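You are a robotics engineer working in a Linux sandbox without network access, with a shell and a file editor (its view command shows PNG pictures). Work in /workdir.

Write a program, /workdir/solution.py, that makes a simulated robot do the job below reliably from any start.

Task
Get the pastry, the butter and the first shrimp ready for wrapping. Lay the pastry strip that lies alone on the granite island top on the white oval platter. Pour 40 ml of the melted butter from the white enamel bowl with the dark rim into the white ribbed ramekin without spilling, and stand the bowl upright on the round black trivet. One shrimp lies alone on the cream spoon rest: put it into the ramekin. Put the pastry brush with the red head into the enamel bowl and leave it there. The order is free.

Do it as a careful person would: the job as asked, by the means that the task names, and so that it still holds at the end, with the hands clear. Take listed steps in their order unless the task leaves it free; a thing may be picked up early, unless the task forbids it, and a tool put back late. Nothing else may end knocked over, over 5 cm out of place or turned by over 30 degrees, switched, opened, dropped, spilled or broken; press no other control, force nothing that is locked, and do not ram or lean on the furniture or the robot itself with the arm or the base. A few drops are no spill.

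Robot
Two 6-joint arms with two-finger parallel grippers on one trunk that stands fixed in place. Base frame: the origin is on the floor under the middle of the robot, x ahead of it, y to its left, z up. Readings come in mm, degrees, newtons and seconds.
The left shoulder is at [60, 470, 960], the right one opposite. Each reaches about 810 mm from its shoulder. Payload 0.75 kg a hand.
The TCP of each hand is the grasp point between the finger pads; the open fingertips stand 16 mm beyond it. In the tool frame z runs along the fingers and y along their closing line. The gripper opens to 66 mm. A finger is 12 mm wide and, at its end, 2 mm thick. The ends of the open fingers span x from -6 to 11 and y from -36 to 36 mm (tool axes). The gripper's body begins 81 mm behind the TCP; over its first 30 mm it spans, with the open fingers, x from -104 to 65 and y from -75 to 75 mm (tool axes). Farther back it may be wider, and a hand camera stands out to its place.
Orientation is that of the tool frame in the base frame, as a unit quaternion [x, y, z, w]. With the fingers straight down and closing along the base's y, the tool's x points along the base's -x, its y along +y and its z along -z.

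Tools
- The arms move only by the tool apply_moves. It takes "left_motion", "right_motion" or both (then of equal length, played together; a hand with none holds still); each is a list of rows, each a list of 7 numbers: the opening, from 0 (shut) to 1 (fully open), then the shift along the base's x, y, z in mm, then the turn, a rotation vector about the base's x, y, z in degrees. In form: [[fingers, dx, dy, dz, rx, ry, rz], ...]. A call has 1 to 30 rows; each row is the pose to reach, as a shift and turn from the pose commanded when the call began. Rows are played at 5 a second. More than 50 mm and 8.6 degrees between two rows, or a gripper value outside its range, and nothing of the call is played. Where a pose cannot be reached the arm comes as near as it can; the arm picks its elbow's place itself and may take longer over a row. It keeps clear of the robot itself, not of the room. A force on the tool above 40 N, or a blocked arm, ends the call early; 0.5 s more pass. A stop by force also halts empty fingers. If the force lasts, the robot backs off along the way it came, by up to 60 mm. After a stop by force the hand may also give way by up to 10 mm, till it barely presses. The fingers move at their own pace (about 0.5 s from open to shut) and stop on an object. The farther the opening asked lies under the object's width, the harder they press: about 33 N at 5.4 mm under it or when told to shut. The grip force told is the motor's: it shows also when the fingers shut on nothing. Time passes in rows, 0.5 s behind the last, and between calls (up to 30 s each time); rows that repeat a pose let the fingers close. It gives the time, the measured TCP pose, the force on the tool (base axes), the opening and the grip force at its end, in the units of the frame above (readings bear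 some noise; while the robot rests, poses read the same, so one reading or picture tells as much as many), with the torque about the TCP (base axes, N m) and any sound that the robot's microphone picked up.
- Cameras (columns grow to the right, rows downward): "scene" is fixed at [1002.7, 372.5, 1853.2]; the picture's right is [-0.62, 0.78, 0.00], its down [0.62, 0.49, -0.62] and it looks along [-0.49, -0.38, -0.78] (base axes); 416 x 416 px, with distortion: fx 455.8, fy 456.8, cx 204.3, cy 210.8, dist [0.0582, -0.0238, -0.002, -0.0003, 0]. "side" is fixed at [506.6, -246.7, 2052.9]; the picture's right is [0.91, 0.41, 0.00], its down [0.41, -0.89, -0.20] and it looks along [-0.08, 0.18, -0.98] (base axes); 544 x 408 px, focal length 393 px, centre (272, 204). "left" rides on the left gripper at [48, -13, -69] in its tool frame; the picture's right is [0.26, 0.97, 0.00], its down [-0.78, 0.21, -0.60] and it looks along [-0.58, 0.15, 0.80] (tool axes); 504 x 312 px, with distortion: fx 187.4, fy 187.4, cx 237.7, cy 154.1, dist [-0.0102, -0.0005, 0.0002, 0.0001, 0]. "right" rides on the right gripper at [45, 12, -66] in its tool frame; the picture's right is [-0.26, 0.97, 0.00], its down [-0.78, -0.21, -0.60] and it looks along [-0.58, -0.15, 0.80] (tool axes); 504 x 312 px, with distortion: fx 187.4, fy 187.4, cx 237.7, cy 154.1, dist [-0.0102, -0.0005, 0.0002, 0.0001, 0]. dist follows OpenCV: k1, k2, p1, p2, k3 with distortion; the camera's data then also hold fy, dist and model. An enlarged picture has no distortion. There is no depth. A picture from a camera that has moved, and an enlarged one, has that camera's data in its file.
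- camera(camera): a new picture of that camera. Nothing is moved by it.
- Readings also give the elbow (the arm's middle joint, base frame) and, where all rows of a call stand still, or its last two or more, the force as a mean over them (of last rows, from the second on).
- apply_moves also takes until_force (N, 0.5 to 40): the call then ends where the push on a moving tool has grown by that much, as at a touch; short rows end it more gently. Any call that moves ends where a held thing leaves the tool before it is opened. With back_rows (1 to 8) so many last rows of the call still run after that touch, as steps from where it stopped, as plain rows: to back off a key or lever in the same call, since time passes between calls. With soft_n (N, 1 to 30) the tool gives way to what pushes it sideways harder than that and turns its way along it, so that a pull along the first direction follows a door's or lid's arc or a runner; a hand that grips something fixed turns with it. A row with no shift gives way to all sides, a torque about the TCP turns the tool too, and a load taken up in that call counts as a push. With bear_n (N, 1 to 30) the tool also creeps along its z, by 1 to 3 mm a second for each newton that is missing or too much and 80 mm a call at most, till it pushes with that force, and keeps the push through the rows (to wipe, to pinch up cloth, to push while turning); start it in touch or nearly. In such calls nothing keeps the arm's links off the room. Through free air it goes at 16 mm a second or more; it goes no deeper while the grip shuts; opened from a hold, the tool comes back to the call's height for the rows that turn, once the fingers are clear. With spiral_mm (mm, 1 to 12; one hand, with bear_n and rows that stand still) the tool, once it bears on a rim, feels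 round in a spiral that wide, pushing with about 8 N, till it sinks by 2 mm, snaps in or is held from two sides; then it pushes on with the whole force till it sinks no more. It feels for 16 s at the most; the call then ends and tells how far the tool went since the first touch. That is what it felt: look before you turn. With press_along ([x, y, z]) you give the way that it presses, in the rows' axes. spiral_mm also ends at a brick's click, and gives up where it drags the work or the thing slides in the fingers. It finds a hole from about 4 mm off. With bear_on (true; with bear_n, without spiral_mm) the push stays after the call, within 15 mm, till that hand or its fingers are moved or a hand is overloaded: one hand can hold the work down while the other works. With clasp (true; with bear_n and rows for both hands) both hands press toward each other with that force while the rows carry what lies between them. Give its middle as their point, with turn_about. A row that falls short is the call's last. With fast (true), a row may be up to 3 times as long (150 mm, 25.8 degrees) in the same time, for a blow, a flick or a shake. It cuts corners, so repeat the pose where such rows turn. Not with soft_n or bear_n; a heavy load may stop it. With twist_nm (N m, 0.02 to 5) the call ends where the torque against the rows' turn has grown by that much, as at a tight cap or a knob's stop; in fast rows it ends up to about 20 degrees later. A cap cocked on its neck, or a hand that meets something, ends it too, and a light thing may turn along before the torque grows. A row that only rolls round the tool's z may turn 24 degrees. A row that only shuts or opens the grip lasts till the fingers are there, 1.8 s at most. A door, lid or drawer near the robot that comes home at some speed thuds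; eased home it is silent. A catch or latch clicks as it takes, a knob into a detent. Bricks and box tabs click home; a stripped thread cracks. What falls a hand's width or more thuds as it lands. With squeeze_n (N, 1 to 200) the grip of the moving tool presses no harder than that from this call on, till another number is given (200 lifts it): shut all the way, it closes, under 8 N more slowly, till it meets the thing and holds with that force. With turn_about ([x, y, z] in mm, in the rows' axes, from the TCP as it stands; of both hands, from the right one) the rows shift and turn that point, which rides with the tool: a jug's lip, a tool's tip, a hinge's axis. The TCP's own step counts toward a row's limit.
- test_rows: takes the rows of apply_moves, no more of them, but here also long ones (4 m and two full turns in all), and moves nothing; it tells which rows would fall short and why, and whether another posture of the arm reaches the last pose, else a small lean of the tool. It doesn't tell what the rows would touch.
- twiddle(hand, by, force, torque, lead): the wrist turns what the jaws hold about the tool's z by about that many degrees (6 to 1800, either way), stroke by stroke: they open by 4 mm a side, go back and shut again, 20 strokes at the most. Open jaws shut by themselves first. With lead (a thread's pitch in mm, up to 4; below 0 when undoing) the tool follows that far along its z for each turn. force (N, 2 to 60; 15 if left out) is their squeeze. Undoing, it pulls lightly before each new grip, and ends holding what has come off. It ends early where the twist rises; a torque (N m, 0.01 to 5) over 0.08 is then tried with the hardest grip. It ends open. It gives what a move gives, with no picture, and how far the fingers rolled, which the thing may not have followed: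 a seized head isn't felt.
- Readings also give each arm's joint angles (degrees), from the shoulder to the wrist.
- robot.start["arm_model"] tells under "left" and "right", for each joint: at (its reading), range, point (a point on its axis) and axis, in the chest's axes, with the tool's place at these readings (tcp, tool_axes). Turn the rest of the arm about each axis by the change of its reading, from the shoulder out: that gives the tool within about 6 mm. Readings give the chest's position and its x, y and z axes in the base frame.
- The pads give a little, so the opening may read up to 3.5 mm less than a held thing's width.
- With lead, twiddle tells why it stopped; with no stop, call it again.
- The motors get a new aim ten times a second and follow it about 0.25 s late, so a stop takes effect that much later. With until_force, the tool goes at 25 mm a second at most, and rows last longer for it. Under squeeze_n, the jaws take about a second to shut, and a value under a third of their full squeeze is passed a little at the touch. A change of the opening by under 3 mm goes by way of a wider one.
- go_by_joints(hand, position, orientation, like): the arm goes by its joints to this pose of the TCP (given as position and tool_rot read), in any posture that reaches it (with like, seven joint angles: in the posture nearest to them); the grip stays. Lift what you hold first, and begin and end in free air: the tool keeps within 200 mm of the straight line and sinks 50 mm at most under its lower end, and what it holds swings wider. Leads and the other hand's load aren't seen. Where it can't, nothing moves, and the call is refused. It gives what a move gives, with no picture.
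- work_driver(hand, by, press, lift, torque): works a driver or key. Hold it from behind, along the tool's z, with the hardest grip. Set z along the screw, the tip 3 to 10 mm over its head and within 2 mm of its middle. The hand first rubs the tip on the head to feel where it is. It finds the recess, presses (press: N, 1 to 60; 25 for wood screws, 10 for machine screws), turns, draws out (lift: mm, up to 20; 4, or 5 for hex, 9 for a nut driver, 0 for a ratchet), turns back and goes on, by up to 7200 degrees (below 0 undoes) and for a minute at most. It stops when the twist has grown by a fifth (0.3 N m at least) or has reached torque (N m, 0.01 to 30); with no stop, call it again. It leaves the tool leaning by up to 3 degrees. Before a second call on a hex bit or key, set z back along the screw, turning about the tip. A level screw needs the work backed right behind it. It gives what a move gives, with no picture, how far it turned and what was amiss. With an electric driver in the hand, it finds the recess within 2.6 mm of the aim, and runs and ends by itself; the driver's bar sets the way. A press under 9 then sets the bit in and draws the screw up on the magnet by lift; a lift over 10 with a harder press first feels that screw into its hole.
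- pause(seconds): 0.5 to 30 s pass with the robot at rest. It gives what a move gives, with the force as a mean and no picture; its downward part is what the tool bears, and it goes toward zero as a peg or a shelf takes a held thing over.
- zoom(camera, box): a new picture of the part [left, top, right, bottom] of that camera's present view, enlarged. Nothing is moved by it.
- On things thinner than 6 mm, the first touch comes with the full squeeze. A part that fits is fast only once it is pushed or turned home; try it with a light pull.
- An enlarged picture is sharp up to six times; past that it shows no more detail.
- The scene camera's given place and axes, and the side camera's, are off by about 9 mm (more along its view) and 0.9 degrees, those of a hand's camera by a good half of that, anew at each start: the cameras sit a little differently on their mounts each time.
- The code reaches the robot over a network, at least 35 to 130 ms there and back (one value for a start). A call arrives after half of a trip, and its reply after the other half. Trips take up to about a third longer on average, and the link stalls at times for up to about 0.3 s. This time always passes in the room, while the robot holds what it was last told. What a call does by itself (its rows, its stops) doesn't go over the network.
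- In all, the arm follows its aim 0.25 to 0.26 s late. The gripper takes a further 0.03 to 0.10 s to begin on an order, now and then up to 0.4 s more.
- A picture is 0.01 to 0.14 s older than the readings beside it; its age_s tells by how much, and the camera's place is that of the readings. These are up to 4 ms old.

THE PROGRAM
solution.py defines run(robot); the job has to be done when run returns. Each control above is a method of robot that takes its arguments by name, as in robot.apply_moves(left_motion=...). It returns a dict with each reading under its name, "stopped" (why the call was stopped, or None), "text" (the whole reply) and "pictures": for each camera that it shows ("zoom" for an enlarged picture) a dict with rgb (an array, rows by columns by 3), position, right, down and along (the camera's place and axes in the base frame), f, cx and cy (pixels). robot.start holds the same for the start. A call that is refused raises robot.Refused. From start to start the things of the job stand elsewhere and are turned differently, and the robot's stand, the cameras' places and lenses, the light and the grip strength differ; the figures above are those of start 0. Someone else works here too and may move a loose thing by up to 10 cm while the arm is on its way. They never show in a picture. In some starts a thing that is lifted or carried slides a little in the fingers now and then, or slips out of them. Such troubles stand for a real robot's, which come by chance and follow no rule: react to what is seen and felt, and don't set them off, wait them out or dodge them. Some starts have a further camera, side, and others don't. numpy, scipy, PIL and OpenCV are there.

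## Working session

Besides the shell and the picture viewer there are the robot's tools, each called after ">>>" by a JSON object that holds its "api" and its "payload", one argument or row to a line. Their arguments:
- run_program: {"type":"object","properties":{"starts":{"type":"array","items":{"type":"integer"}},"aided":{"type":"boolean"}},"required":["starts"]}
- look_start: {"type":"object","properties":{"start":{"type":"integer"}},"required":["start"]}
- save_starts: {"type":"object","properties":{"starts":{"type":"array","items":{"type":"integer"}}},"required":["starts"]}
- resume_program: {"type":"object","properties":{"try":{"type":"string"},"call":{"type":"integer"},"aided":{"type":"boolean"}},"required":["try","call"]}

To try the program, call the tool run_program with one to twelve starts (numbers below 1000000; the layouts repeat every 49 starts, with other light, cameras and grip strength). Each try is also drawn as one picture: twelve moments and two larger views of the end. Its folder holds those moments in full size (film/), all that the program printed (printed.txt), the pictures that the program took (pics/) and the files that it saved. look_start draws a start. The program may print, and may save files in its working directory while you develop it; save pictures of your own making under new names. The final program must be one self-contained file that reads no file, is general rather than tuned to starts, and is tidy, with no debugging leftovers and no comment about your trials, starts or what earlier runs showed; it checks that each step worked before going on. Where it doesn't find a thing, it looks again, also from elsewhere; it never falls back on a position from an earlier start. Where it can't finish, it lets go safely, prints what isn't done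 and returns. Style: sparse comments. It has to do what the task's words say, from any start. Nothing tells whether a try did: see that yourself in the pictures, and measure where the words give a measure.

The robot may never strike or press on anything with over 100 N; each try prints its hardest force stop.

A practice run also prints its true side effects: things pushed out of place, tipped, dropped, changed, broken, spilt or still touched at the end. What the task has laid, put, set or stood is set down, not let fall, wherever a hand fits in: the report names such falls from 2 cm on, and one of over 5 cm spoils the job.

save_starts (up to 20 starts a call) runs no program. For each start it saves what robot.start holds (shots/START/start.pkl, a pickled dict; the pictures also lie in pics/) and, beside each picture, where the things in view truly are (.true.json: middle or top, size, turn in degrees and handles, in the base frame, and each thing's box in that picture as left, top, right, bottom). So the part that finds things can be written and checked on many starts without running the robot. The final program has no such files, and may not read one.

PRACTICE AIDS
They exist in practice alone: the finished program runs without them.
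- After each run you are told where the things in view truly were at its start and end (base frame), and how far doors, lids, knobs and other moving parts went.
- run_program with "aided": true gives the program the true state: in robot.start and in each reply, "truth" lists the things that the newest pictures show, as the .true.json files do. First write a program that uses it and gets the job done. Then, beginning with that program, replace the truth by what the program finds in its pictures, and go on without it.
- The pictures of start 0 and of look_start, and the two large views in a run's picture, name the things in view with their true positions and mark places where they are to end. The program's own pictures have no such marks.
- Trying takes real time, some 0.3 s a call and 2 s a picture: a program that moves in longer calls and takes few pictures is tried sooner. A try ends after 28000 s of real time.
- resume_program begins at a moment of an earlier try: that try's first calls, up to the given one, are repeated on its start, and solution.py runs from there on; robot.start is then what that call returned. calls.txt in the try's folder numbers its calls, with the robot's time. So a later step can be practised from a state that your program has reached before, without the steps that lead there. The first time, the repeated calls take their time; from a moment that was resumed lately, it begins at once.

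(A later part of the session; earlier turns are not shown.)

>>> {"api": "run_program", "payload": {
  "starts": [1,3,4,5,6,8],
  "aided": true
}}

```text
start 1: the program ran to its end; ended at 1365 s after 1317 calls; force stops 0; side effects: none; picture: runs/012_start1/film.png
truly, at the start (base frame, mm): kataifi pastry strip middle [478.0, 101.0, 919.0]; serving platter middle [510.0, 250.0, 928.0], turned -90.0 degrees; white enamel bowl middle [490.0, -150.0, 953.0], turned -90.0 degrees; ramekin middle [500.0, 0.0, 937.0], turned -90.0 degrees; trivet middle [330.0, -29.0, 923.0], turned -96.0 degrees; peeled shrimp middle [584.0, 33.0, 932.0]; pastry brush middle [527.0, -294.0, 920.0], turned -165.0 degrees; cream spoon rest middle [624.0, 32.0, 941.0], turned -90.0 degrees; lemon middle [640.0, -660.0, 942.0], turned -60.0 degrees
truly, at the end (base frame, mm): kataifi pastry strip middle [422.0, 71.0, 926.0]; serving platter middle [510.0, 250.0, 928.0], turned -90.0 degrees; white enamel bowl middle [330.0, -31.0, 971.0], turned -92.0 degrees; ramekin middle [500.0, 0.0, 937.0], turned -90.0 degrees; trivet middle [330.0, -29.0, 923.0], turned -96.0 degrees; peeled shrimp middle [508.0, -6.0, 934.0]; pastry brush middle [356.0, -76.0, 999.0], turned 120.0 degrees; lemon middle [640.0, -660.0, 942.0], turned -60.0 degrees; garlic bulb middle [630.0, -760.0, 940.0], turned -90.0 degrees
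 0.  -0.  -0.1  0.1] F[2.1, 0.7, 6.1] 
[1266 1302.9]      point_camera(Plan(-3.7 left <[ 469.5  -50.9 1097.4] x-141 z120/-72> | None)) -> None  
[1271 1307.3]      stays(brush views:sc,ri,le,si) -> True (0.73, 1.00) gap 0.5 
[1276 1310.7]      stays(brush views:sc,ri,le,si) -> True (0.72, 1.00) gap 0.8 
[1276 1310.7]      approach(right <[ 581.2 -284.5  935.9] x-166 z174/14>) -> None err [ 0.3 -0.1  1.1] <[ 582.1 -284.4  961.9] x-166 z171/16> w43.4 q[21. 36. 56. -3. 78.  4.] e[ 0.1 -0.2 -0.1  0.  -0.1 -0. ] F[2.5, 2.2, 5.5] 
[1284 1319.0]      lower(right 923.85) -> 930.04 <[ 580.3 -285.5  930. ] x-166 z175/15> w43.4 q[21. 39. 56. -3. 78.  4.] e[ 0.1 -0.1  0.1  0.  -0.5 -0. ] F[-22.6, -9.2, 0.5] 
[1285 1320.4]      set_fingers(right 0 200) -> None <[ 580.4 -285.5  929.9] x-166 z175/15> w16.1 q[21. 39. 56. -2. 78.  4.] e[ 0.1 -0.2  0.2 -0.1 -0.6 -0. ] F[-13.8, -5.9, 3.3] 
[1285 1320.4]    < take -> right  
[1289 1322.8]    regard(right) -> None (<[ 524.1 -299.5  960.9] x-166 z10/147>, (0.78, 0.92)) now <[ 524.1 -299.5  960.9] x-166 z10/147> held <[61.5 -0.7 14. ] x-0 z171/117> TRUE [528.0, -294.0, 970.0] -166.0 6 
[1289 1322.8]    > put(right Plan(0.0 right <[ 376.4 -116.5 1044.6] x119 z141/-47> | <[358.6 -81.  995.6] x120 z34/120>) 34)
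[1291 1327.5]      point_camera(Plan(-1.4 left <[ 312.6   72.4 1275.5] x-75 z133/-75> | None)) -> None  
[1297 1336.6]      stays(bowl views:sc,ri,le,si) -> True (0.59, 1.00) gap 0.9 
[1297 1336.6]      stays(trivet views:sc,ri,le,si) -> True (0.31, 0.77) gap 0.7 
[1304 1342.0]      stays(bowl views:sc,ri,le,si) -> True (0.53, 1.00) gap 0.6 
[1304 1342.0]      stays(trivet views:sc,ri,le,si) -> True (0.39, 0.77) gap 0.5 
[1304 1342.0]      approach(right <[ 376.4 -116.5 1044.6] x119 z141/-47>) -> None err [ 0.7  0.1 -0.1] <[ 374.8 -120.9 1068.6] x117 z142/-43> w16.1 q[ 64.  27.  58. -40. 102. 113.] e[-0.  -0.5 -0.9 -0.3  0.4 -0.3] F[-7.9, -16.9, -7.8] 
[1309 1347.3]      lower(right 1036.56) -> 1049.78 <[ 376.1 -116.9 1049.8] x119 z141/-47> w16.1 q[ 64.  30.  58. -40. 102. 113.] e[-0.  -0.2 -0.4 -0.3 -0.   0.2] F[-2.5, -3.7, 2.6] 
[1310 1348.7]      set_fingers(right 34) -> None <[ 376.9 -116.2 1049. ] x119 z141/-47> w34.1 q[ 64.  30.  58. -40. 102. 113.] e[-0.  -0.3 -0.4 -0.3  0.2  0. ] F[-2.8, -6.6, 0.6] 
[1311 1350.8]    < put -> <[358.6 -81.  995.6] x120 z34/120>  
[1313 1354.7]    point_camera(Plan(-0.1 left <[ 325.    46.9 1140.2] x-72 z151/-93> | None)) -> None  
[1315 1354.7]  brush_in() -> True  
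[1317 1365.1]  END

start 3: the program ran to its end; ended at 1608 s after 1581 calls; force stops 0; side effects: ramekin was pushed out of place; picture: runs/012_start3/film.png
truly, at the start (base frame, mm): kataifi pastry strip middle [528.0, 51.0, 919.0]; serving platter middle [560.0, 200.0, 928.0], turned -90.0 degrees; white enamel bowl middle [540.0, -200.0, 953.0], turned -90.0 degrees; ramekin middle [550.0, -50.0, 937.0], turned -90.0 degrees; trivet middle [381.0, -108.0, 923.0], turned -180.0 degrees; peeled shrimp middle [634.0, -17.0, 932.0]; pastry brush middle [577.0, -420.0, 920.0], turned -125.0 degrees
truly, at the end (base frame, mm): kataifi pastry strip middle [411.0, 44.0, 919.0]; serving platter middle [560.0, 200.0, 928.0], turned -90.0 degrees; white enamel bowl middle [381.0, -105.0, 971.0], turned -81.0 degrees; ramekin middle [565.0, -144.0, 937.0], turned -109.0 degrees; trivet middle [381.0, -108.0, 923.0], turned -180.0 degrees; peeled shrimp middle [581.0, -136.0, 930.0]; pastry brush middle [411.0, -153.0, 1001.0], turned 121.0 degrees; lemon middle [690.0, -710.0, 942.0], turned -60.0 degrees
c,ri,le,si) -> True (0.90, 1.00) gap 2.4 
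[1536 1543.2]      stays(brush views:sc,ri,le,si) -> True (0.86, 1.00) gap 3.3 
[1536 1543.2]      approach(right <[ 611.5 -374.6  935.5] x56 z168/56>) -> None err [ 0.6 -2.1  0.8] <[ 612.6 -376.6  961.2] x56 z166/47> w43.9 q[  5.  36.  57.  11.  79. 131.] e[ 0.3 -2.6 -0.7 -0.2 -0.2  0.2] F[-2.3, -0.6, -7.6] 
[1545 1552.8]      lower(right 923.48) -> 929.42 <[ 613.6 -374.7  929.4] x56 z168/55> w43.7 q[  6.  39.  57.  11.  78. 131.] e[ 0.1  0.1 -0.3  0.   0.1  0.1] F[-21.3, -1.7, 0.3] 
[1546 1554.2]      set_fingers(right 0 200) -> None <[ 612.5 -373.9  929.1] x56 z168/57> w16.3 q[  6.  39.  56.  11.  79. 131.] e[-0.  -0.  -0.2 -0.1 -0.2  0.1] F[-9.0, -1.1, 6.2] 
[1546 1554.2]    < take -> right  
[1551 1556.6]    regard(right) -> None (<[ 583.1 -422.3  970.7] x-124 z14/161>, (0.69, 0.77)) now <[ 583.1 -422.3  970.7] x-124 z14/161> held <[-58.5   0.9   2.7] x-180 z165/-37> TRUE [579.0, -421.0, 976.0] -125.0 6 
[1551 1556.6]    > put(right Plan(0.0 right <[ 431.6 -185.  1039.5] x-62 z133/-48> | <[ 413.1 -150.9  995.6] x120 z34/120>) 34)
[1553 1560.9]      point_camera(Plan(-1.7 left <[ 359.7   27.5 1246. ] x-75 z127/-75> | None)) -> None  
[1560 1578.2]      stays(bowl views:sc,ri,le,si) -> True (0.52, 0.91) gap 0.6 
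[1560 1578.2]      stays(ramekin views:sc,ri,le,si) -> True (0.85, 1.00) gap 0.9 
[1560 1578.2]      stays(trivet views:sc,ri,le,si) -> True (0.55, 0.71) gap 0.1 
[1565 1581.0]      stays(bowl views:sc,ri,le,si) -> True (0.59, 0.93) gap 0.6 
[1565 1581.0]      stays(ramekin views:sc,ri,le,si) -> True (0.85, 1.00) gap 0.9 
[1565 1581.0]      stays(trivet views:sc,ri,le,si) -> True (0.55, 0.71) gap 0.2 
[1565 1581.0]      approach(right <[ 431.6 -185.  1039.5] x-62 z133/-48>) -> None err [-0.3 -0.3 -0.2] <[ 428.5 -189.3 1063. ] x-65 z134/-45> w16.3 q[ 54.  22.  71. -44.  97. -66.] e[-0.2 -0.4 -0.1 -0.3 -0.1  0. ] F[1.3, 3.7, 4.9] 
[1571 1587.5]      lower(right 1031.48) -> 1040.31 <[ 431.5 -186.2 1040.3] x-62 z133/-48> w16.3 q[ 54.  24.  71. -44.  97. -66.] e[-0.1  0.2 -0.4 -0.1  0.1 -0.1] F[-2.0, -3.1, 5.7] 
[1572 1588.9]      set_fingers(right 34) -> None <[ 431.8 -185.9 1036.5] x-61 z133/-48> w34.3 q[ 54.  25.  71. -44.  97. -66.] e[-0.1 -0.2 -0.4 -0.2  0.1 -0.1] F[-5.3, -5.0, -0.1] 
[1573 1590.9]    < put -> <[ 413.1 -150.9  995.6] x120 z34/120>  
[1576 1600.4]    point_camera(Plan(-0.2 right <[ 316.2 -103.5 1142.7] x-35 z154/6> | None)) -> None  
[1579 1600.4]  brush_in() -> True  
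[1581 1607.5]  END

start 4: the program ran to its end; ended at 1084 s after 854 calls; force stops 0; side effects: none; picture: runs/012_start4/film.png
truly, at the start (base frame, mm): kataifi pastry strip middle [478.0, 1.0, 919.0]; serving platter middle [510.0, 150.0, 928.0], turned -90.0 degrees; white enamel bowl middle [490.0, -250.0, 953.0], turned -90.0 degrees; ramekin middle [500.0, -100.0, 937.0], turned -90.0 degrees; trivet middle [335.0, -256.0, 923.0], turned 77.0 degrees; peeled shrimp middle [584.0, -67.0, 932.0]; pastry brush middle [402.0, -455.0, 920.0], turned -175.0 degrees; cream spoon rest middle [624.0, -68.0, 941.0], turned -90.0 degrees
truly, at the end (base frame, mm): kataifi pastry strip middle [439.0, 10.0, 919.0]; serving platter middle [510.0, 150.0, 928.0], turned -90.0 degrees; white enamel bowl middle [339.0, -253.0, 971.0], turned -92.0 degrees; ramekin middle [491.0, -126.0, 937.0], turned -87.0 degrees; trivet middle [335.0, -256.0, 923.0], turned 77.0 degrees; peeled shrimp middle [495.0, -113.0, 930.0]; pastry brush middle [290.0, -250.0, 998.0], turned 0.0 degrees; lemon middle [640.0, -760.0, 942.0], turned -60.0 degrees
6] x70 z34/70>) 34)
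[798 994.8]      point_camera(Plan(-3.2 left <[ 256.3  -86.4 1208.8] x-156 z120/-87> | None)) -> None  
[804 1005.9]      stays(bowl views:sc,ri,le,si) -> True (0.51, 1.00) gap 0.9 
[804 1005.9]      stays(trivet views:sc,ri,le,si) -> True (0.70, 0.84) gap 0.7 
[809 1009.2]      stays(bowl views:sc,ri,le,si) -> False (0.46, 1.00) gap 0.9 
[809 1009.2]      FAILED in approach the bowl has moved
[809 1009.2]  > recover()
[819 1018.8]    stays(bowl views:sc,sc,sc,si,si,le,ri) -> True (0.65, 0.95) gap 1.1 
[819 1018.8]    stays(ramekin views:sc,sc,sc,si,si,le,ri) -> True (0.85, 1.00) gap 0.9 
[819 1018.8]    stays(rest views:sc,sc,sc,si,si,le,ri) -> True (0.95, 1.00) gap 1.0 
[819 1018.8]    stays(platter views:sc,sc,sc,si,si,le,ri) -> True (0.92, 1.00) gap 0.4 
[819 1018.8]    stays(trivet views:sc,sc,sc,si,si,le,ri) -> True (0.64, 0.80) gap 1.5 
[819 1018.8]  brush_in() -> False  
[819 1018.8]  > put_brush()
[822 1018.8]    regard(right) -> None (<[ 315.4 -308.1 1035.8] x68 z28/77>, (0.78, 0.82)) now <[ 315.4 -308.1 1035.8] x68 z28/77> held <[57.2  1.1 16.1] x0 z171/87> TRUE [317.0, -306.0, 1042.0] 68.0 31 
[822 1018.8]    > put(right Plan(0.0 right <[ 238.9 -249.3 1040.2] x0 z145/-163> | <[ 278.  -252.9  995.6] x0 z34/0>) 34)
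[824 1028.0]      point_camera(Plan(-1.8 left <[ 245.   -78.  1186.7] x-134 z128/-98> | None)) -> None  
[831 1054.1]      stays(bowl views:sc,ri,si) -> True (0.53, 0.94) gap 0.6 
[831 1054.1]      stays(trivet views:sc,ri,si) -> True (0.57, 0.63) gap 0.8 
[836 1058.1]      stays(bowl views:sc,ri,si) -> True (0.56, 0.95) gap 0.4 
[836 1058.1]      stays(trivet views:sc,ri,si) -> True (0.47, 0.52) gap 1.2 
[836 1058.1]      approach(right <[ 238.9 -249.3 1040.2] x0 z145/-163>) -> None err [-0.1  0.8 -0.8] <[ 232.7 -253.9 1063.8] x2 z150/-166> w16.1 q[  42.    0.   94.   13.  111. -140.] e[ 0.2 -0.1 -0.8  0.3  0.3  0.2] F[-5.7, -7.2, -2.9] 
[845 1067.5]      lower(right 1032.24) -> 1032.43 <[ 239.5 -246.2 1032.4] x-1 z144/-162> w16.1 q[  42.    7.   94.   13.  112. -139.] e[ 0.   0.2 -0.5  0.1  0.1 -0.2] F[-9.1, -8.1, 1.4] 
[846 1069.0]      set_fingers(right 34) -> None <[ 240.5 -245.9 1030.4] x-1 z143/-162> w34.0 q[  42.    8.   94.   13.  112. -140.] e[ 0.  -0.2 -0.5  0.2  0.1  0. ] F[-7.6, -7.6, -1.2] 
[847 1071.0]    < put -> <[ 278.  -252.9  995.6] x0 z34/0>  
[849 1075.5]    point_camera(Plan(-0.1 right <[ 329.7 -289.9 1152.9] x-2 z164/78> | None)) -> None  
[852 1075.5]  brush_in() -> True  
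[854 1083.6]  END

start 5: the program ran to its end; ended at 1202 s after 1054 calls; force stops 0; side effects: none; picture: runs/012_start5/film.png
truly, at the start (base frame, mm): kataifi pastry strip middle [528.0, 101.0, 919.0]; serving platter middle [560.0, 250.0, 928.0], turned -90.0 degrees; white enamel bowl middle [540.0, -150.0, 953.0], turned -90.0 degrees; ramekin middle [550.0, 0.0, 937.0], turned -90.0 degrees; trivet middle [380.0, -6.0, 923.0], turned 174.0 degrees; peeled shrimp middle [634.0, 33.0, 932.0]; pastry brush middle [639.0, -382.0, 920.0], turned 97.0 degrees
truly, at the end (base frame, mm): kataifi pastry strip middle [491.0, 104.0, 919.0]; serving platter middle [560.0, 250.0, 928.0], turned -90.0 degrees; white enamel bowl middle [378.0, -4.0, 971.0], turned -91.0 degrees; ramekin middle [550.0, 0.0, 937.0], turned -90.0 degrees; trivet middle [380.0, -6.0, 923.0], turned 174.0 degrees; peeled shrimp middle [635.0, 35.0, 933.0]; pastry brush middle [424.0, -39.0, 1002.0], turned 160.0 degrees; lemon middle [690.0, -660.0, 942.0], turned -60.0 degrees
6 
[1010 1152.1]      stays(trivet views:sc,le,si) -> True (0.70, 0.83) gap 1.0 
[1015 1155.2]      stays(bowl views:sc,ri,le,si) -> False (0.32, 0.83) gap 1.4 
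[1015 1155.2]      FAILED in approach the bowl has moved
[1015 1155.2]  > recover()
[1025 1163.0]    stays(bowl views:sc,sc,sc,si,si,le,ri) -> True (0.43, 0.71) gap 0.1 
[1025 1163.0]    stays(ramekin views:sc,sc,sc,si,si,le,ri) -> True (0.75, 1.00) gap 0.7 
[1025 1163.0]    stays(rest views:sc,sc,sc,si,si,le,ri) -> True (0.86, 1.00) gap 1.1 
[1025 1163.0]    stays(platter views:sc,sc,sc,si,si,le,ri) -> True (0.94, 1.00) gap 0.6 
[1025 1163.0]    stays(trivet views:sc,sc,sc,si,si,le,ri) -> True (0.60, 0.71) gap 1.2 
[1025 1163.0]  brush_in() -> False  
[1025 1163.0]  > put_brush()
[1027 1163.0]    regard(right) -> None (<[ 433.   -30.7 1039.6] x147 z32/153>, (0.14, 0.87)) now <[ 425.5  -35.  1032.6] x147 z34/156> held <[ 47.6   9.3 -16.2] x13 z140/-179> TRUE [421.0, -44.0, 1039.0] 161.0 34 
[1027 1163.0]    > put(right Plan(-0.2 right <[ 451.8  -46.6 1037.2] x178 z107/-23> | <[426.4 -31.3 995.6] x150 z34/150>) 34)
[1029 1170.7]      point_camera(Plan(-1.7 left <[ 329.1  106.  1271.1] x-117 z138/-61> | None)) -> None  
[1034 1173.3]      stays(bowl views:sc,ri,le,si) -> True (0.40, 0.78) gap 1.3 
[1034 1173.3]      stays(ramekin views:sc,ri,le,si) -> True (0.78, 1.00) gap 0.7 
[1034 1173.3]      stays(trivet views:sc,ri,le,si) -> True (0.66, 0.79) gap 1.5 
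[1039 1175.2]      stays(bowl views:sc,ri,le,si) -> True (0.45, 0.80) gap 0.7 
[1039 1175.2]      stays(ramekin views:sc,ri,le,si) -> True (0.78, 1.00) gap 0.8 
[1039 1175.2]      stays(trivet views:sc,ri,le,si) -> True (0.66, 0.79) gap 1.4 
[1039 1175.2]      approach(right <[ 451.8  -46.6 1037.2] x178 z107/-23>) -> None err [-0.7 -0.1  0.7] <[ 449.6  -50.3 1061.4] x169 z107/-22> w15.9 q[ 66.  40.  56. -73.  86.  90.] e[ 0.2 -0.3 -0.6 -0.6  0.1 -0.1] F[-5.5, -14.4, -1.0] 
[1043 1179.9]      lower(right 1029.19) -> 1046.65 <[ 450.9  -47.3 1046.7] x174 z107/-23> w15.9 q[ 66.  41.  56. -73.  86.  90.] e[ 0.1 -0.1 -0.6 -0.6  0.2 -0.1] F[-1.0, -3.8, 3.1] 
[1044 1181.8]      set_fingers(right 34) -> None <[ 450.7  -47.1 1045.2] x175 z107/-23> w33.9 q[ 66.  42.  56. -73.  86.  90.] e[ 0.1 -0.2 -0.5 -0.7  0.2 -0. ] F[-3.1, -4.9, -2.3] 
[1045 1183.8]    < put -> <[426.4 -31.3 995.6] x150 z34/150>  
[1049 1195.4]    point_camera(Plan(-0.1 left <[ 336.2   68.4 1138.4] x-110 z154/-69> | None)) -> None  
[1052 1195.4]  brush_in() -> True  
[1054 1202.3]  END

start 6: the program ran to its end; ended at 1520 s after 1458 calls; force stops 0; side effects: kataifi strip on the floor; ramekin was pushed out of place; picture: runs/012_start6/film.png
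truly, at the start (base frame, mm): kataifi pastry strip middle [578.0, 51.0, 919.0]; serving platter middle [610.0, 200.0, 928.0], turned -90.0 degrees; white enamel bowl middle [590.0, -200.0, 953.0], turned -90.0 degrees; ramekin middle [600.0, -50.0, 937.0], turned -90.0 degrees; trivet middle [425.0, -122.0, 923.0], turned -90.0 degrees; peeled shrimp middle [684.0, -17.0, 932.0]; pastry brush middle [599.0, -441.0, 920.0], turned -156.0 degrees
truly, at the end (base frame, mm): kataifi pastry strip middle [252.0, 112.0, 6.0]; serving platter middle [613.0, 200.0, 928.0], turned -88.0 degrees; white enamel bowl middle [425.0, -121.0, 971.0], turned -89.0 degrees; ramekin middle [646.0, -168.0, 937.0], turned -107.0 degrees; trivet middle [425.0, -122.0, 923.0], turned -90.0 degrees; peeled shrimp middle [662.0, -174.0, 930.0]; pastry brush middle [452.0, -165.0, 999.0], turned 119.0 degrees
  > put(right Plan(0.0 right <[ 471.5 -191.  1042.2] x114 z123/-49> | <[ 458.7 -163.2  995.6] x120 z34/120>) 34)
[1411 1475.5]      point_camera(Plan(-3.1 left <[ 370.3   27.  1230. ] x-138 z126/-73> | None)) -> None  
[1416 1477.7]      stays(bowl views:sc,ri,le,si) -> False (0.44, 0.92) gap 0.5 
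[1416 1477.7]      FAILED in approach the bowl has moved
[1416 1477.7]  > recover()
[1428 1485.3]    stays(bowl views:sc,sc,sc,si,si,si,si,le,ri) -> True (0.54, 0.75) gap 0.4 
[1428 1485.3]    stays(ramekin views:sc,sc,sc,si,si,si,si,le,ri) -> True (0.84, 1.00) gap 0.0 
[1428 1485.3]    stays(rest views:sc,sc,sc,si,si,si,si,le,ri) -> True (0.96, 1.00) gap 1.8 
[1428 1485.3]    stays(platter views:sc,sc,sc,si,si,si,si,le,ri) -> True (1.00, 1.00) gap 0.3 
[1428 1485.3]    stays(trivet views:sc,sc,sc,si,si,si,si,le,ri) -> True (0.58, 0.66) gap 1.3 
[1428 1485.3]  brush_in() -> False  
[1428 1485.3]  > put_brush()
[1430 1485.3]    regard(right) -> None (<[ 455.1 -165.5 1030.7] x117 z33/126>, (0.70, 0.90)) now <[ 455.1 -165.5 1030.7] x117 z33/126> held <[56.4 -0.6  0.6] x0 z156/155> TRUE [447.0, -168.0, 1038.0] 116.0 37 
[1430 1485.3]    > put(right Plan(0.0 right <[ 471.8 -191.7 1042.5] x114 z123/-49> | <[ 458.7 -163.2  995.6] x120 z34/120>) 34)
[1432 1492.5]      point_camera(Plan(-3.1 left <[ 370.6   26.3 1230.3] x-138 z126/-73> | None)) -> None  
[1437 1494.7]      stays(bowl views:sc,ri,le,si) -> True (0.45, 0.93) gap 0.2 
[1437 1494.7]      stays(trivet views:sc,ri,le,si) -> True (0.74, 0.81) gap 0.2 
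[1442 1496.4]      stays(bowl views:sc,ri,le,si) -> True (0.43, 0.84) gap 0.3 
[1442 1496.4]      stays(trivet views:sc,ri,le,si) -> True (0.74, 0.81) gap 0.3 
[1442 1496.4]      approach(right <[ 471.8 -191.7 1042.5] x114 z123/-49>) -> None err [ 0.7  0.7 -0.7] <[ 469.7 -194.7 1065.3] x110 z124/-47> w16.1 q[ 53.  28.  65. -56.  99. 106.] e[ 0.  -0.5  0.  -0.4 -0.  -0.1] F[-4.4, -1.6, 3.0] 
[1448 1502.5]      lower(right 1034.49) -> 1041.78 <[ 471.9 -191.8 1041.8] x114 z123/-49> w16.1 q[ 53.  31.  66. -56.  98. 106.] e[ 0.  -0.  -0.5 -0.4  0.3 -0.3] F[-2.4, -3.1, 4.2] 
[1449 1503.8]      set_fingers(right 34) -> None <[ 472.3 -191.3 1039.6] x114 z123/-49> w34.0 q[ 53.  31.  66. -56.  98. 106.] e[ 0.  -0.3 -0.5 -0.4  0.3 -0.3] F[-3.9, -5.0, 1.3] 
[1450 1505.8]    < put -> <[ 458.7 -163.2  995.6] x120 z34/120>  
[1452 1510.4]    point_camera(Plan(-0.4 right <[ 357.  -128.8 1140.6] x79 z158/20> | None)) -> None  
[1456 1510.4]  brush_in() -> True  
[1458 1520.4]  END

start 8: the program ran to its end; ended at 1265 s after 1171 calls; force stops 0; side effects: none; picture: runs/012_start8/film.png
truly, at the start (base frame, mm): kataifi pastry strip middle [528.0, 51.0, 919.0]; serving platter middle [560.0, 200.0, 928.0], turned -90.0 degrees; white enamel bowl middle [540.0, -200.0, 953.0], turned -90.0 degrees; ramekin middle [550.0, -50.0, 937.0], turned -90.0 degrees; trivet middle [375.0, -122.0, 923.0], turned -90.0 degrees; peeled shrimp middle [634.0, -17.0, 932.0]; pastry brush middle [535.0, -376.0, 920.0], turned -23.0 degrees
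truly, at the end (base frame, mm): kataifi pastry strip middle [427.0, 36.0, 919.0]; serving platter middle [560.0, 200.0, 928.0], turned -90.0 degrees; white enamel bowl middle [375.0, -121.0, 971.0], turned -92.0 degrees; ramekin middle [549.0, -54.0, 937.0], turned -101.0 degrees; trivet middle [375.0, -122.0, 923.0], turned -90.0 degrees; peeled shrimp middle [639.0, -15.0, 933.0]; pastry brush middle [325.0, -117.0, 999.0], turned -2.0 degrees; lemon middle [690.0, -710.0, 942.0], turned -60.0 degrees
1113 1192.5]      point_camera(Plan(-3.8 left <[ 413.6 -100.8 1088.9] x-130 z116/-82> | None)) -> None  
[1119 1200.0]      stays(brush views:sc,ri,le,si) -> True (0.85, 1.00) gap 0.4 
[1125 1204.7]      stays(brush views:sc,ri,le,si) -> True (0.85, 1.00) gap 0.4 
[1125 1204.7]      approach(right <[ 478.4 -355.9  935. ] x-24 z180/-24>) -> None err [ 0.3  1.2 -0.1] <[ 479.4 -354.5  959.9] x-24 z177/18> w43.5 q[  15.   14.   90.    2.   71. -144.] e[-0.  -0.3 -1.   0.1  0.4  0. ] F[-15.6, -3.9, -5.6] 
[1134 1214.2]      lower(right 923.00) -> 929.13 <[ 479.7 -354.3  929.1] x-24 z179/-175> w43.5 q[  15.   19.   90.    2.   71. -144.] e[-0.   0.4 -0.5  0.1  0.2  0. ] F[-13.3, -3.4, 5.5] 
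[1135 1215.6]      set_fingers(right 0 200) -> None <[ 480.2 -351.8  929.3] x-24 z179/167> w16.6 q[  15.   19.   90.    2.   71. -144.] e[-0.2  0.3 -0.4 -0.1  0.3  0. ] F[-11.3, -1.7, 4.6] 
[1135 1215.6]    < take -> right  
[1139 1218.0]    regard(right) -> None (<[ 535.4 -382.4  977.2] x-24 z9/134>, (0.87, 0.95)) now <[ 535.4 -382.4  977.2] x-24 z9/134> held <[61.3  4.8 17.8] x0 z171/-110> TRUE [537.0, -375.0, 986.0] -26.0 7 
[1139 1218.0]    > put(right Plan(0.0 right <[ 282.  -122.4 1047. ] x1 z142/167> | <[ 320.  -124.1  995.6] x0 z34/0>) 34)
[1141 1222.9]      point_camera(Plan(-0.3 left <[ 244.8   29.9 1209.2] x-115 z134/-83> | None)) -> None  
[1147 1231.8]      stays(bowl views:sc,ri,le,si) -> True (0.57, 1.00) gap 0.5 
[1147 1231.8]      stays(trivet views:sc,ri,le,si) -> True (0.62, 0.68) gap 1.4 
[1152 1234.5]      stays(bowl views:sc,ri,le,si) -> True (0.59, 0.99) gap 0.8 
[1152 1234.5]      stays(trivet views:sc,ri,le,si) -> True (0.61, 0.67) gap 1.3 
[1152 1234.5]      approach(right <[ 282.  -122.4 1047. ] x1 z142/167>) -> None err [-0.8  0.   0.3] <[ 276.8 -126.5 1071.4] x2 z144/163> w16.3 q[  43.   18.   70.   34.  107. -133.] e[ 0.  -0.3 -0.2  0.4  0.1 -0.1] F[2.8, 2.3, 4.9] 
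[1161 1244.4]      lower(right 1039.04) -> 1039.56 <[ 279.5 -121.4 1039.6] x-0 z141/169> w16.3 q[  43.   23.   71.   34.  107. -133.] e[-0.2  0.3 -0.7  0.2  0.1 -0.2] F[-5.8, -6.0, 3.1] 
[1162 1245.8]      set_fingers(right 34) -> None <[ 280.5 -121.3 1036.1] x-0 z141/169> w34.2 q[  43.   23.   71.   34.  107. -133.] e[-0.1 -0.2 -0.7  0.2  0.1 -0.1] F[-5.8, -4.4, -0.6] 
[1163 1247.8]    < put -> <[ 320.  -124.1  995.6] x0 z34/0>  
[1165 1252.2]    point_camera(Plan(-0.2 right <[ 355.7 -174.9 1148.8] x11 z158/70> | None)) -> None  
[1169 1252.2]  brush_in() -> True  
[1171 1264.7]  END
```

```bash
cd /workdir; ls runs/012_start1; grep -v "stays(.*True" runs/012_start1/printed.txt | cut -c1-250 | head -90
```

```text
calls.txt
film
film.png
log.pkl
pics
printed.txt
solution.py
[ 29  23.3]  fit({..} views:le,ri,le,ri,le,ri,le,ri,le,ri,le,ri,le,ri) -> {..} {'left': 7, 'right': 6} 8s
[ 33  34.3]  find_board(<<run_path>.View object at 0x7f5bcc86bac0> [4.9 0.2 0.3]) -> <[ 684. -368.  914.] x0 z0/0>  
[ 34  34.3]  find_board(<<run_path>.View object at 0x7f5bcc86bac0> [4.9 0.1 0.3]) -> <[ 676. -372.  914.] x0 z0/0>  
[ 42  34.3]  search(bowl views:sc,sc,sc,sc,si,si,le,ri,le,ri,le,ri,le,ri,le,ri,le,ri,le,ri,le,ri) -> ((<[ 489.9 -153.7  914. ] x0 z0/0>, 0.81))  
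[ 42  34.3]  search(ramekin views:sc,sc,sc,sc,si,si,le,ri,le,ri,le,ri,le,ri,le,ri,le,ri,le,ri,le,ri) -> ((<[501.6  -3.5 914. ] x0 z0/0>, 0.82))  
[ 42  34.3]  search(rest views:sc,sc,sc,sc,si,si,le,ri,le,ri,le,ri,le,ri,le,ri,le,ri,le,ri,le,ri) -> ((<[591.4  26.5 914. ] x-6 z0/0>, 0.72))  17s
[ 42  34.3]  search(platter views:sc,sc,sc,sc,si,si,le,ri,le,ri,le,ri,le,ri,le,ri,le,ri,le,ri,le,ri) -> ((<[515.7 246.8 914. ] x89 z0/0>, 0.94), (<[505.5 205.8 914. ] x60 z0/0>, 0.33))  6s
[ 42  34.3]  search(trivet views:sc,sc,sc,sc,si,si,le,ri,le,ri,le,ri,le,ri,le,ri,le,ri,le,ri,le,ri) -> ((<[330.3 -29.8 914. ] x0 z0/0>, 0.66))  
[ 42  34.3]  search(brush views:sc,sc,sc,sc,si,si,le,ri,le,ri,le,ri,le,ri,le,ri,le,ri,le,ri,le,ri) -> ((<[ 524.4 -298.6  914. ] x-166 z0/0>, 0.96), (<[ 505.9 -303.4  914. ] x-166 z0/0>, 0.63), (<[ 543.3 -293.9  914. ] x-166 z0/0>, 0.60), (<[ 382.4 -3
[ 52  73.1]  point_camera(Plan(-0.5 left <[ 462.5  175.  1088.4] x-154 z158/-95> | None)) -> None  
[ 55  73.1]  inspect_strip() -> pts2260@[469.3  98.7 918. ]  
[ 57  77.4]  point_camera(Plan(-0.1 left <[ 497.2  295.4 1066.6] x-152 z164/-72> | None)) -> None  
[ 60  77.4]  inspect(platter) -> <[515.7 247.4 914. ] x89 z0/0> (0.94, 1.00) TRUE [510.0, 250.0, 928.0] -90.0 0 
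[ 60  77.4]  pastry_laid() -> False  
[ 60  77.4]  > lay_pastry()
[ 60  77.4]    > take(strip Plan(-4.7 left <[399.1 111.6 935. ] x168 z180/-12> | <[396.6 112.2 918. ] x-12 z0/0>) 12.00)
[ 61  79.1]      set_fingers(left 56.00) -> None <[ 497.3  297.3 1065.6] x-152 z164/-70> w55.9 q[-14.  15.  70. -17.  87. -44.] e[ 0.1 -0.1 -1.3 -0.   0.6 -0.1] F[-13.6, 2.3, -5.9] 
[ 63  85.7]      point_camera(Plan(-1.3 right <[ 335.4  -62.9 1174.2] x157 z143/80> | None)) -> None  
[ 73  92.5]      approach(left <[399.1 111.6 935. ] x168 z180/-12>) -> None err [0.8 0.2 0.6] <[400.4 111.4 960.6] x168 z177/-39> w55.9 q[-44.  26.  72.  -4.  81. -34.] e[-0.3 -0.4 -0.6  0.  -0.  -0.2] F[-13.6, 13.7, -5.0] 
[ 81 100.9]      lower(left 923.00) -> 930.85 <[399.5 110.  930.9] x167 z179/107> w55.7 q[-45.  30.  71.  -4.  81. -34.] e[-0.1  0.  -0.2  0.  -0.1 -0.1] F[-13.4, 14.4, 2.2] 
[ 82 103.9]      set_fingers(left 12 5) -> None <[399.  106.6 930.4] x167 z180/136> w35.3 q[-45.  30.  71.  -5.  81. -34.] e[ 0.1 -0.2 -0.   0.3  0.2 -0.2] F[0.9, -3.1, 9.8] 
[ 83 105.3]      set_fingers(left 56.00) -> None <[397.8 104.1 930.6] x167 z180/176> w55.7 q[-45.  30.  71.  -5.  80. -34.] e[ 0.4 -0.2  0.1  0.3  0.5 -0.3] F[-9.3, 5.9, 2.4] 
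[ 83 105.3]      FAILED in take the fingers missed the strip
[ 83 105.3]  > recover()
[ 97 125.2]  point_camera(Plan(-0.5 left <[ 461.3  173.6 1088.4] x-154 z158/-95> | None)) -> None  
[100 125.2]  inspect_strip() -> pts2290@[469.9  97.6 918. ]  
[102 129.4]  point_camera(Plan(-0.1 left <[ 497.2  296.  1066.6] x-152 z164/-72> | None)) -> None  
[105 129.4]  inspect(platter) -> <[515.6 247.4 914. ] x89 z0/0> (0.94, 1.00) TRUE [510.0, 250.0, 928.0] -90.0 0 
[105 129.4]  pastry_laid() -> False  
[105 129.4]  > lay_pastry()
[105 129.4]    > take(strip Plan(-4.7 left <[399.4 108.7 935. ] x171 z180/-9> | <[396.9 109.1 918. ] x-9 z0/0>) 12.00)
[106 131.1]      set_fingers(left 56.00) -> None <[ 497.5  295.7 1064.9] x-152 z164/-71> w55.9 q[-14.  16.  70. -17.  87. -44.] e[-0.3 -0.4 -0.3 -0.   0.1 -0.3] F[1.3, 1.4, 4.0] 
[108 137.5]      point_camera(Plan(-1.3 right <[ 335.6  -65.9 1174.2] x157 z143/80> | None)) -> None  
[121 147.3]      approach(left <[399.4 108.7 935. ] x171 z180/-9>) -> None err [ 0.9  0.7 -0.2] <[400.7 108.9 959.9] x171 z177/-47> w55.9 q[-44.  27.  71.  -5.  81. -37.] e[ 0.  -0.6 -0.5  0.1  0.2 -0. ] F[-14.1, 12.4, -4.6] 
[129 155.8]      lower(left 923.00) -> 930.73 <[400.5 109.6 930.7] x171 z179/134> w55.7 q[-44.  30.  71.  -5.  81. -37.] e[-0.1  0.1 -0.2  0.1 -0.1 -0.3] F[-2.8, 2.9, 8.7] 
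[130 159.6]      set_fingers(left 12 5) -> None <[400.1 106.6 930.6] x171 z179/152> w36.5 q[-45.  31.  70.  -5.  81. -37.] e[ 0.1 -0.1 -0.   0.3  0.2 -0. ] F[-1.7, -0.8, 8.5] 
[131 160.9]      set_fingers(left 56.00) -> None <[399.6 104.6 930.5] x170 z180/173> w55.9 q[-45.  31.  70.  -5.  81. -37.] e[ 0.3 -0.1  0.1  0.5  0.4 -0.2] F[-5.4, 2.7, 2.9] 
[131 160.9]      FAILED in take the fingers missed the strip
[131 160.9]  > recover()
[145 181.0]  point_camera(Plan(-0.5 left <[ 461.9  172.4 1088.4] x-154 z158/-95> | None)) -> None  
[148 181.0]  inspect_strip() -> pts2291@[469.3  97.9 918. ]  
[150 185.2]  point_camera(Plan(-0.1 left <[ 497.1  296.  1066.6] x-152 z164/-72> | None)) -> None  
[153 185.2]  inspect(platter) -> <[515.6 247.4 914. ] x89 z0/0> (0.94, 1.00) TRUE [510.0, 250.0, 928.0] -90.0 0 
[153 185.2]  pastry_laid() -> False  
[153 185.2]  > lay_pastry()
[153 185.2]    > take(strip Plan(-4.7 left <[399.2 109.  935. ] x171 z180/-9> | <[396.7 109.4 918. ] x-9 z0/0>) 12.00)
[154 187.2]      set_fingers(left 56.00) -> None <[ 497.6  296.5 1067.2] x-152 z164/-71> w55.9 q[-14.  16.  70. -17.  87. -45.] e[-0.1 -0.3 -0.1 -0.1 -0.3  0.1] F[2.6, 0.6, 5.4] 
[156 193.8]      point_camera(Plan(-1.3 right <[ 335.4  -65.6 1174.2] x157 z143/80> | None)) -> None  
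[166 200.8]      approach(left <[399.2 109.  935. ] x171 z180/-9>) -> None err [ 0.6 -0.2 -0.9] <[400.2 108.4 959.1] x171 z177/-46> w55.9 q[-45.  27.  72.  -4.  80. -38.] e[-0.1 -0.4 -0.7 -0.1  0.2  0. ] F[-13.1, 12.3, -4.4] 
[171 206.2]      lower(left 923.00) -> 937.97 <[400.4 106.9 938. ] x171 z179/-42> w55.9 q[-45.  29.  71.  -4.  80. -38.] e[ 0.  -0.2 -0.4 -0.1  0.3  0.1] F[2.1, -2.3, 4.4] 
[172 210.9]      set_fingers(left 12 5) -> None <[399.7 107.5 933.9] x171 z180/-9> w11.3 q[-45.  30.  71.  -4.  80. -38.] e[ 0.  -0.7 -0.4 -0.1 -0.   0.1] F[2.2, -1.1, 4.5] 
[172 210.9]    < take -> left  
[191 247.7]    lower(left 940.00) -> 941.77 <[516.4 174.2 941.8] x-91 z180/4> w11.3 q[ -31.   41.   50.   -4.   90. -122.] e[-0.1 -0.1 -0.8  0.   0.5 -0. ] F[-0.4, 1.0, 4.4] 
[192 249.0]    set_fingers(left 40) -> None <[515.9 174.  938.2] x-91 z180/68> w40.3 q[ -31.   42.   50.   -4.   90. -122.] e[-0.1 -0.5 -0.7  0.1  0.3 -0. ] F[-22.6, 13.4, -5.8] 
[203 258.1]  point_camera(Plan(-0.2 left <[ 353.3   90.4 1095.8] x-107 z164/-27> | None)) -> None  
[207 258.1]  inspect_strip() -> pts2871@[411.1  71.6 920.2]  
[209 262.6]  point_camera(Plan(-0.2 left <[ 463.9  242.1 1066.6] x-77 z164/3> | None)) -> None  
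[213 262.6]  inspect(platter) -> <[515.4 247.7 914. ] x90 z0/0> (0.87, 1.00) TRUE [510.0, 250.0, 928.0] -90.0 0 
[213 262.6]  pastry_laid() -> False  
[213 262.6]  > lay_pastry()
[213 262.6]    FAILED in lay_pastry there is no room or reach to take the pastry
[213 262.6]  > recover()
[227 280.6]  point_camera(Plan(-0.4 left <[ 422.7  146.  1090.6] x-169 z158/-110> | None)) -> None  
[230 280.6]  inspect_strip() -> pts2796@[413.2  71.4 920.1]  
[232 284.8]  point_camera(Plan(-0.1 left <[ 497.8  279.7 1071.5] x-166 z170/-53> | None)) -> None  
[235 284.8]  inspect(platter) -> <[515.8 247.4 914. ] x89 z0/0> (0.97, 1.00) TRUE [510.0, 250.0, 928.0] -90.0 0 
[235 284.8]  pastry_laid() -> False  
[235 284.8]  > lay_pastry()
[235 284.8]    FAILED in lay_pastry there is no room or reach to take the pastry
[235 284.8]  > recover()
[249 299.2]  point_camera(Plan(-0.5 left <[ 424.8  145.8 1090.5] x-169 z158/-110> | None)) -> None  
[252 299.2]  inspect_strip() -> pts2730@[414.7  71.6 920. ]  
[254 303.1]  point_camera(Plan(-0.1 left <[ 498.2  279.4 1071.5] x-166 z170/-53> | None)) -> None  
[257 303.1]  inspect(platter) -> <[515.8 247.5 914. ] x89 z0/0> (0.97, 1.00) TRUE [510.0, 250.0, 928.0] -90.0 0 
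[257 303.1]  pastry_laid() -> False  
[257 303.1]  > lay_pastry()
[257 303.1]    FAILED in lay_pastry there is no room or reach to take the pastry
[257 303.1]  > recover()
[271 317.0]  point_camera(Plan(-0.5 left <[ 426.4  146.  1090.4] x-169 z158/-110> | None)) -> None  
[274 317.0]  inspect_strip() -> pts2744@[414.1  71.1 920.1]  
[276 321.4]  point_camera(Plan(-0.1 left <[ 498.2  279.5 1071.5] x-166 z170/-53> | None)) -> None  
[279 321.4]  inspect(platter) -> <[515.8 247.4 914. ] x89 z0/0> (0.97, 1.00) TRUE [510.0, 250.0, 928.0] -90.0 0 
[279 321.4]  pastry_laid() -> False  
Not done: lay the pastry on the platter (there is no room or reach to take the pastry).
[279 321.4]  > pour_butter()
[281 326.4]    point_camera(Plan(-0.2 left <[ 345.1   32.6 1061.4] x-169 z158/-110> | None)) -> None  
[284 326.4]    inspect(trivet) -> <[330.8 -29.8 914. ] x0 z0/0> (0.57, 1.00) TRUE [330.0, -29.0, 923.0] -96.0 0 
[286 331.7]    point_camera(Plan(-0.5 left <[ 467.5   64.  1055.2] x-93 z151/-72> | None)) -> None  
[289 331.7]    inspect(ramekin) -> <[501.3  -3.5 914. ] x0 z0/0> (0.87, 1.00) TRUE [500.0, 0.0, 937.0] -90.0 0 
[291 337.7]    point_camera(Plan(-0.4 right <[ 486.6 -205.3 1064.6] x167 z164/87> | None)) -> None  
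```

```bash
cd /workdir && for s in 1 3 4 5 6 8; do echo == $s; grep "FAILED\|Not done\|STOPPED\|REFUSED\|TEXT" runs/012_start$s/printed.txt | cut -c1-150; done
```

```text
== 1
[ 83 105.3]      FAILED in take the fingers missed the strip
[131 160.9]      FAILED in take the fingers missed the strip
[213 262.6]    FAILED in lay_pastry there is no room or reach to take the pastry
[235 284.8]    FAILED in lay_pastry there is no room or reach to take the pastry
[257 303.1]    FAILED in lay_pastry there is no room or reach to take the pastry
Not done: lay the pastry on the platter (there is no room or reach to take the pastry).
[367 418.6]    FAILED in measure the ramekin has moved
[480 525.4]    FAILED in measure the ramekin has moved
[611 649.5]    FAILED in measure the ramekin has moved
[754 783.4]    FAILED in measure the ramekin has moved
[864 886.4]    FAILED in measure the ramekin has moved
[997 1011.7]    FAILED in measure the ramekin has moved
Not done: pour the butter (the ramekin has moved).
[1170 1173.3]      FAILED in approach the shrimp has moved
== 3
[ 86 102.8]      FAILED in take something is in the hand's way
[139 166.2]      FAILED in take the fingers missed the strip
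[189 225.8]    STOPPED stopped in row 6 (left hand): the held thing left the tool; the commanded pose is now the measured one {'left': ([-17.2, 19.5, 
[189 225.8]    FAILED in lay_pastry stopped in row 6 (left hand): the held thing left the tool; the commanded pose is now the measured one
Not done: lay the pastry on the platter (stopped in row 6 (left hand): the held thing left the tool; the commanded pose is now the measured one).
[478 582.5]    FAILED in measure the ramekin has moved
[748 856.7]        FAILED in approach the shrimp has moved
[943 1087.4]      FAILED in put something is in the hand's way
[1019 1139.6]    FAILED in inspect the ramekin cannot be found
[1095 1195.5]    FAILED in inspect the ramekin cannot be found
[1171 1249.6]    FAILED in inspect the ramekin cannot be found
[1247 1304.0]    FAILED in inspect the ramekin cannot be found
[1323 1358.8]    FAILED in inspect the ramekin cannot be found
Not done: stand the ramekin back (the ramekin cannot be found).
[1423 1444.4]    FAILED in inspect the bowl cannot be found
== 4
[138 197.5]      FAILED in take something is in the hand's way
[313 455.1]      FAILED in take the fingers missed the strip
[365 521.6]      FAILED in take the fingers missed the strip
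Not done: lay the pastry on the platter (the fingers missed the strip).
[809 1009.2]      FAILED in approach the bowl has moved
== 5
[117 162.2]    FAILED in lay_pastry there is no room or reach to take the pastry
[138 186.8]    FAILED in lay_pastry there is no room or reach to take the pastry
[159 205.8]    FAILED in lay_pastry there is no room or reach to take the pastry
[180 224.8]    FAILED in lay_pastry there is no room or reach to take the pastry
[201 243.9]    FAILED in lay_pastry there is no room or reach to take the pastry
Not done: lay the pastry on the platter (there is no room or reach to take the pastry).
[480 536.0]      FAILED in take something is in the hand's way
[522 601.4]      FAILED in approach the shrimp has moved
[564 664.1]      FAILED in approach the shrimp has moved
[623 748.5]      FAILED in approach the trivet has moved
[640 768.3]      FAILED in approach the bowl has moved
[657 785.5]      FAILED in approach the bowl has moved
Not done: put the shrimp into the ramekin (the bowl has moved).
[778 902.5]      FAILED in take the fingers missed the brush
[887 1016.4]      FAILED in take the fingers missed the brush
[1015 1155.2]      FAILED in approach the bowl has moved
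== 6
[ 90 116.1]    STOPPED stopped in row 3 (left hand): the held thing left the tool; the commanded pose is now the measured one {'left': ([-17.7, 19.0, 
[ 90 116.1]    FAILED in lay_pastry stopped in row 3 (left hand): the held thing left the tool; the commanded pose is now the measured one
[221 289.1]      FAILED in take the fingers missed the strip
Not done: lay the pastry on the platter (the fingers missed the strip).
[694 798.3]      FAILED in approach the shrimp has moved
[737 849.8]      FAILED in approach the shrimp has moved
[870 1013.5]      FAILED in put something is in the hand's way
[947 1074.1]    FAILED in inspect the ramekin cannot be found
[1023 1136.7]    FAILED in inspect the ramekin cannot be found
[1092 1187.3]    FAILED in inspect the ramekin cannot be found
[1168 1249.2]    FAILED in inspect the ramekin cannot be found
[1244 1310.5]    FAILED in inspect the ramekin cannot be found
Not done: stand the ramekin back (the ramekin cannot be found).
[1374 1441.4]      FAILED in approach the bowl has moved
[1395 1460.5]      FAILED in approach the bowl has moved
[1416 1477.7]      FAILED in approach the bowl has moved
== 8
[ 90 117.2]      FAILED in take the fingers missed the strip
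[207 278.1]      STOPPED stopped in row 3 (left hand): the held thing left the tool; the commanded pose is now the measured one {'left': ([2.6, -2.7, 
[207 278.1]      FAILED in set_fingers stopped in row 3 (left hand): the held thing left the tool; the commanded pose is now the measured one
[259 344.9]      FAILED in take the fingers missed the strip
[308 406.8]      STOPPED stopped in row 3 (left hand): the held thing left the tool; the commanded pose is now the measured one {'left': ([1.2, -2.7, 
[308 406.8]      FAILED in set_fingers stopped in row 3 (left hand): the held thing left the tool; the commanded pose is now the measured one
[359 467.2]    STOPPED stopped in row 6 (left hand): the held thing left the tool; the commanded pose is now the measured one {'left': ([-9.4, 15.5, -
[359 467.2]    FAILED in lay_pastry stopped in row 6 (left hand): the held thing left the tool; the commanded pose is now the measured one
Not done: lay the pastry on the platter (stopped in row 6 (left hand): the held thing left the tool; the commanded pose is now the measured one).
[671 789.5]        STOPPED stopped in row 11 (right hand): the held thing left the tool; the commanded pose is now the measured one {'left': ([1.5, -2
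[671 789.5]        FAILED in approach stopped in row 11 (right hand): the held thing left the tool; the commanded pose is now the measured one
[742 885.6]        FAILED in put something is in the hand's way
[827 950.4]    FAILED in inspect the ramekin cannot be found
[912 1019.0]    FAILED in inspect the ramekin cannot be found
[997 1086.4]    FAILED in inspect the ramekin cannot be found
[1082 1154.3]    FAILED in inspect the ramekin cannot be found
Not done: put the shrimp into the ramekin (the ramekin cannot be found).
```

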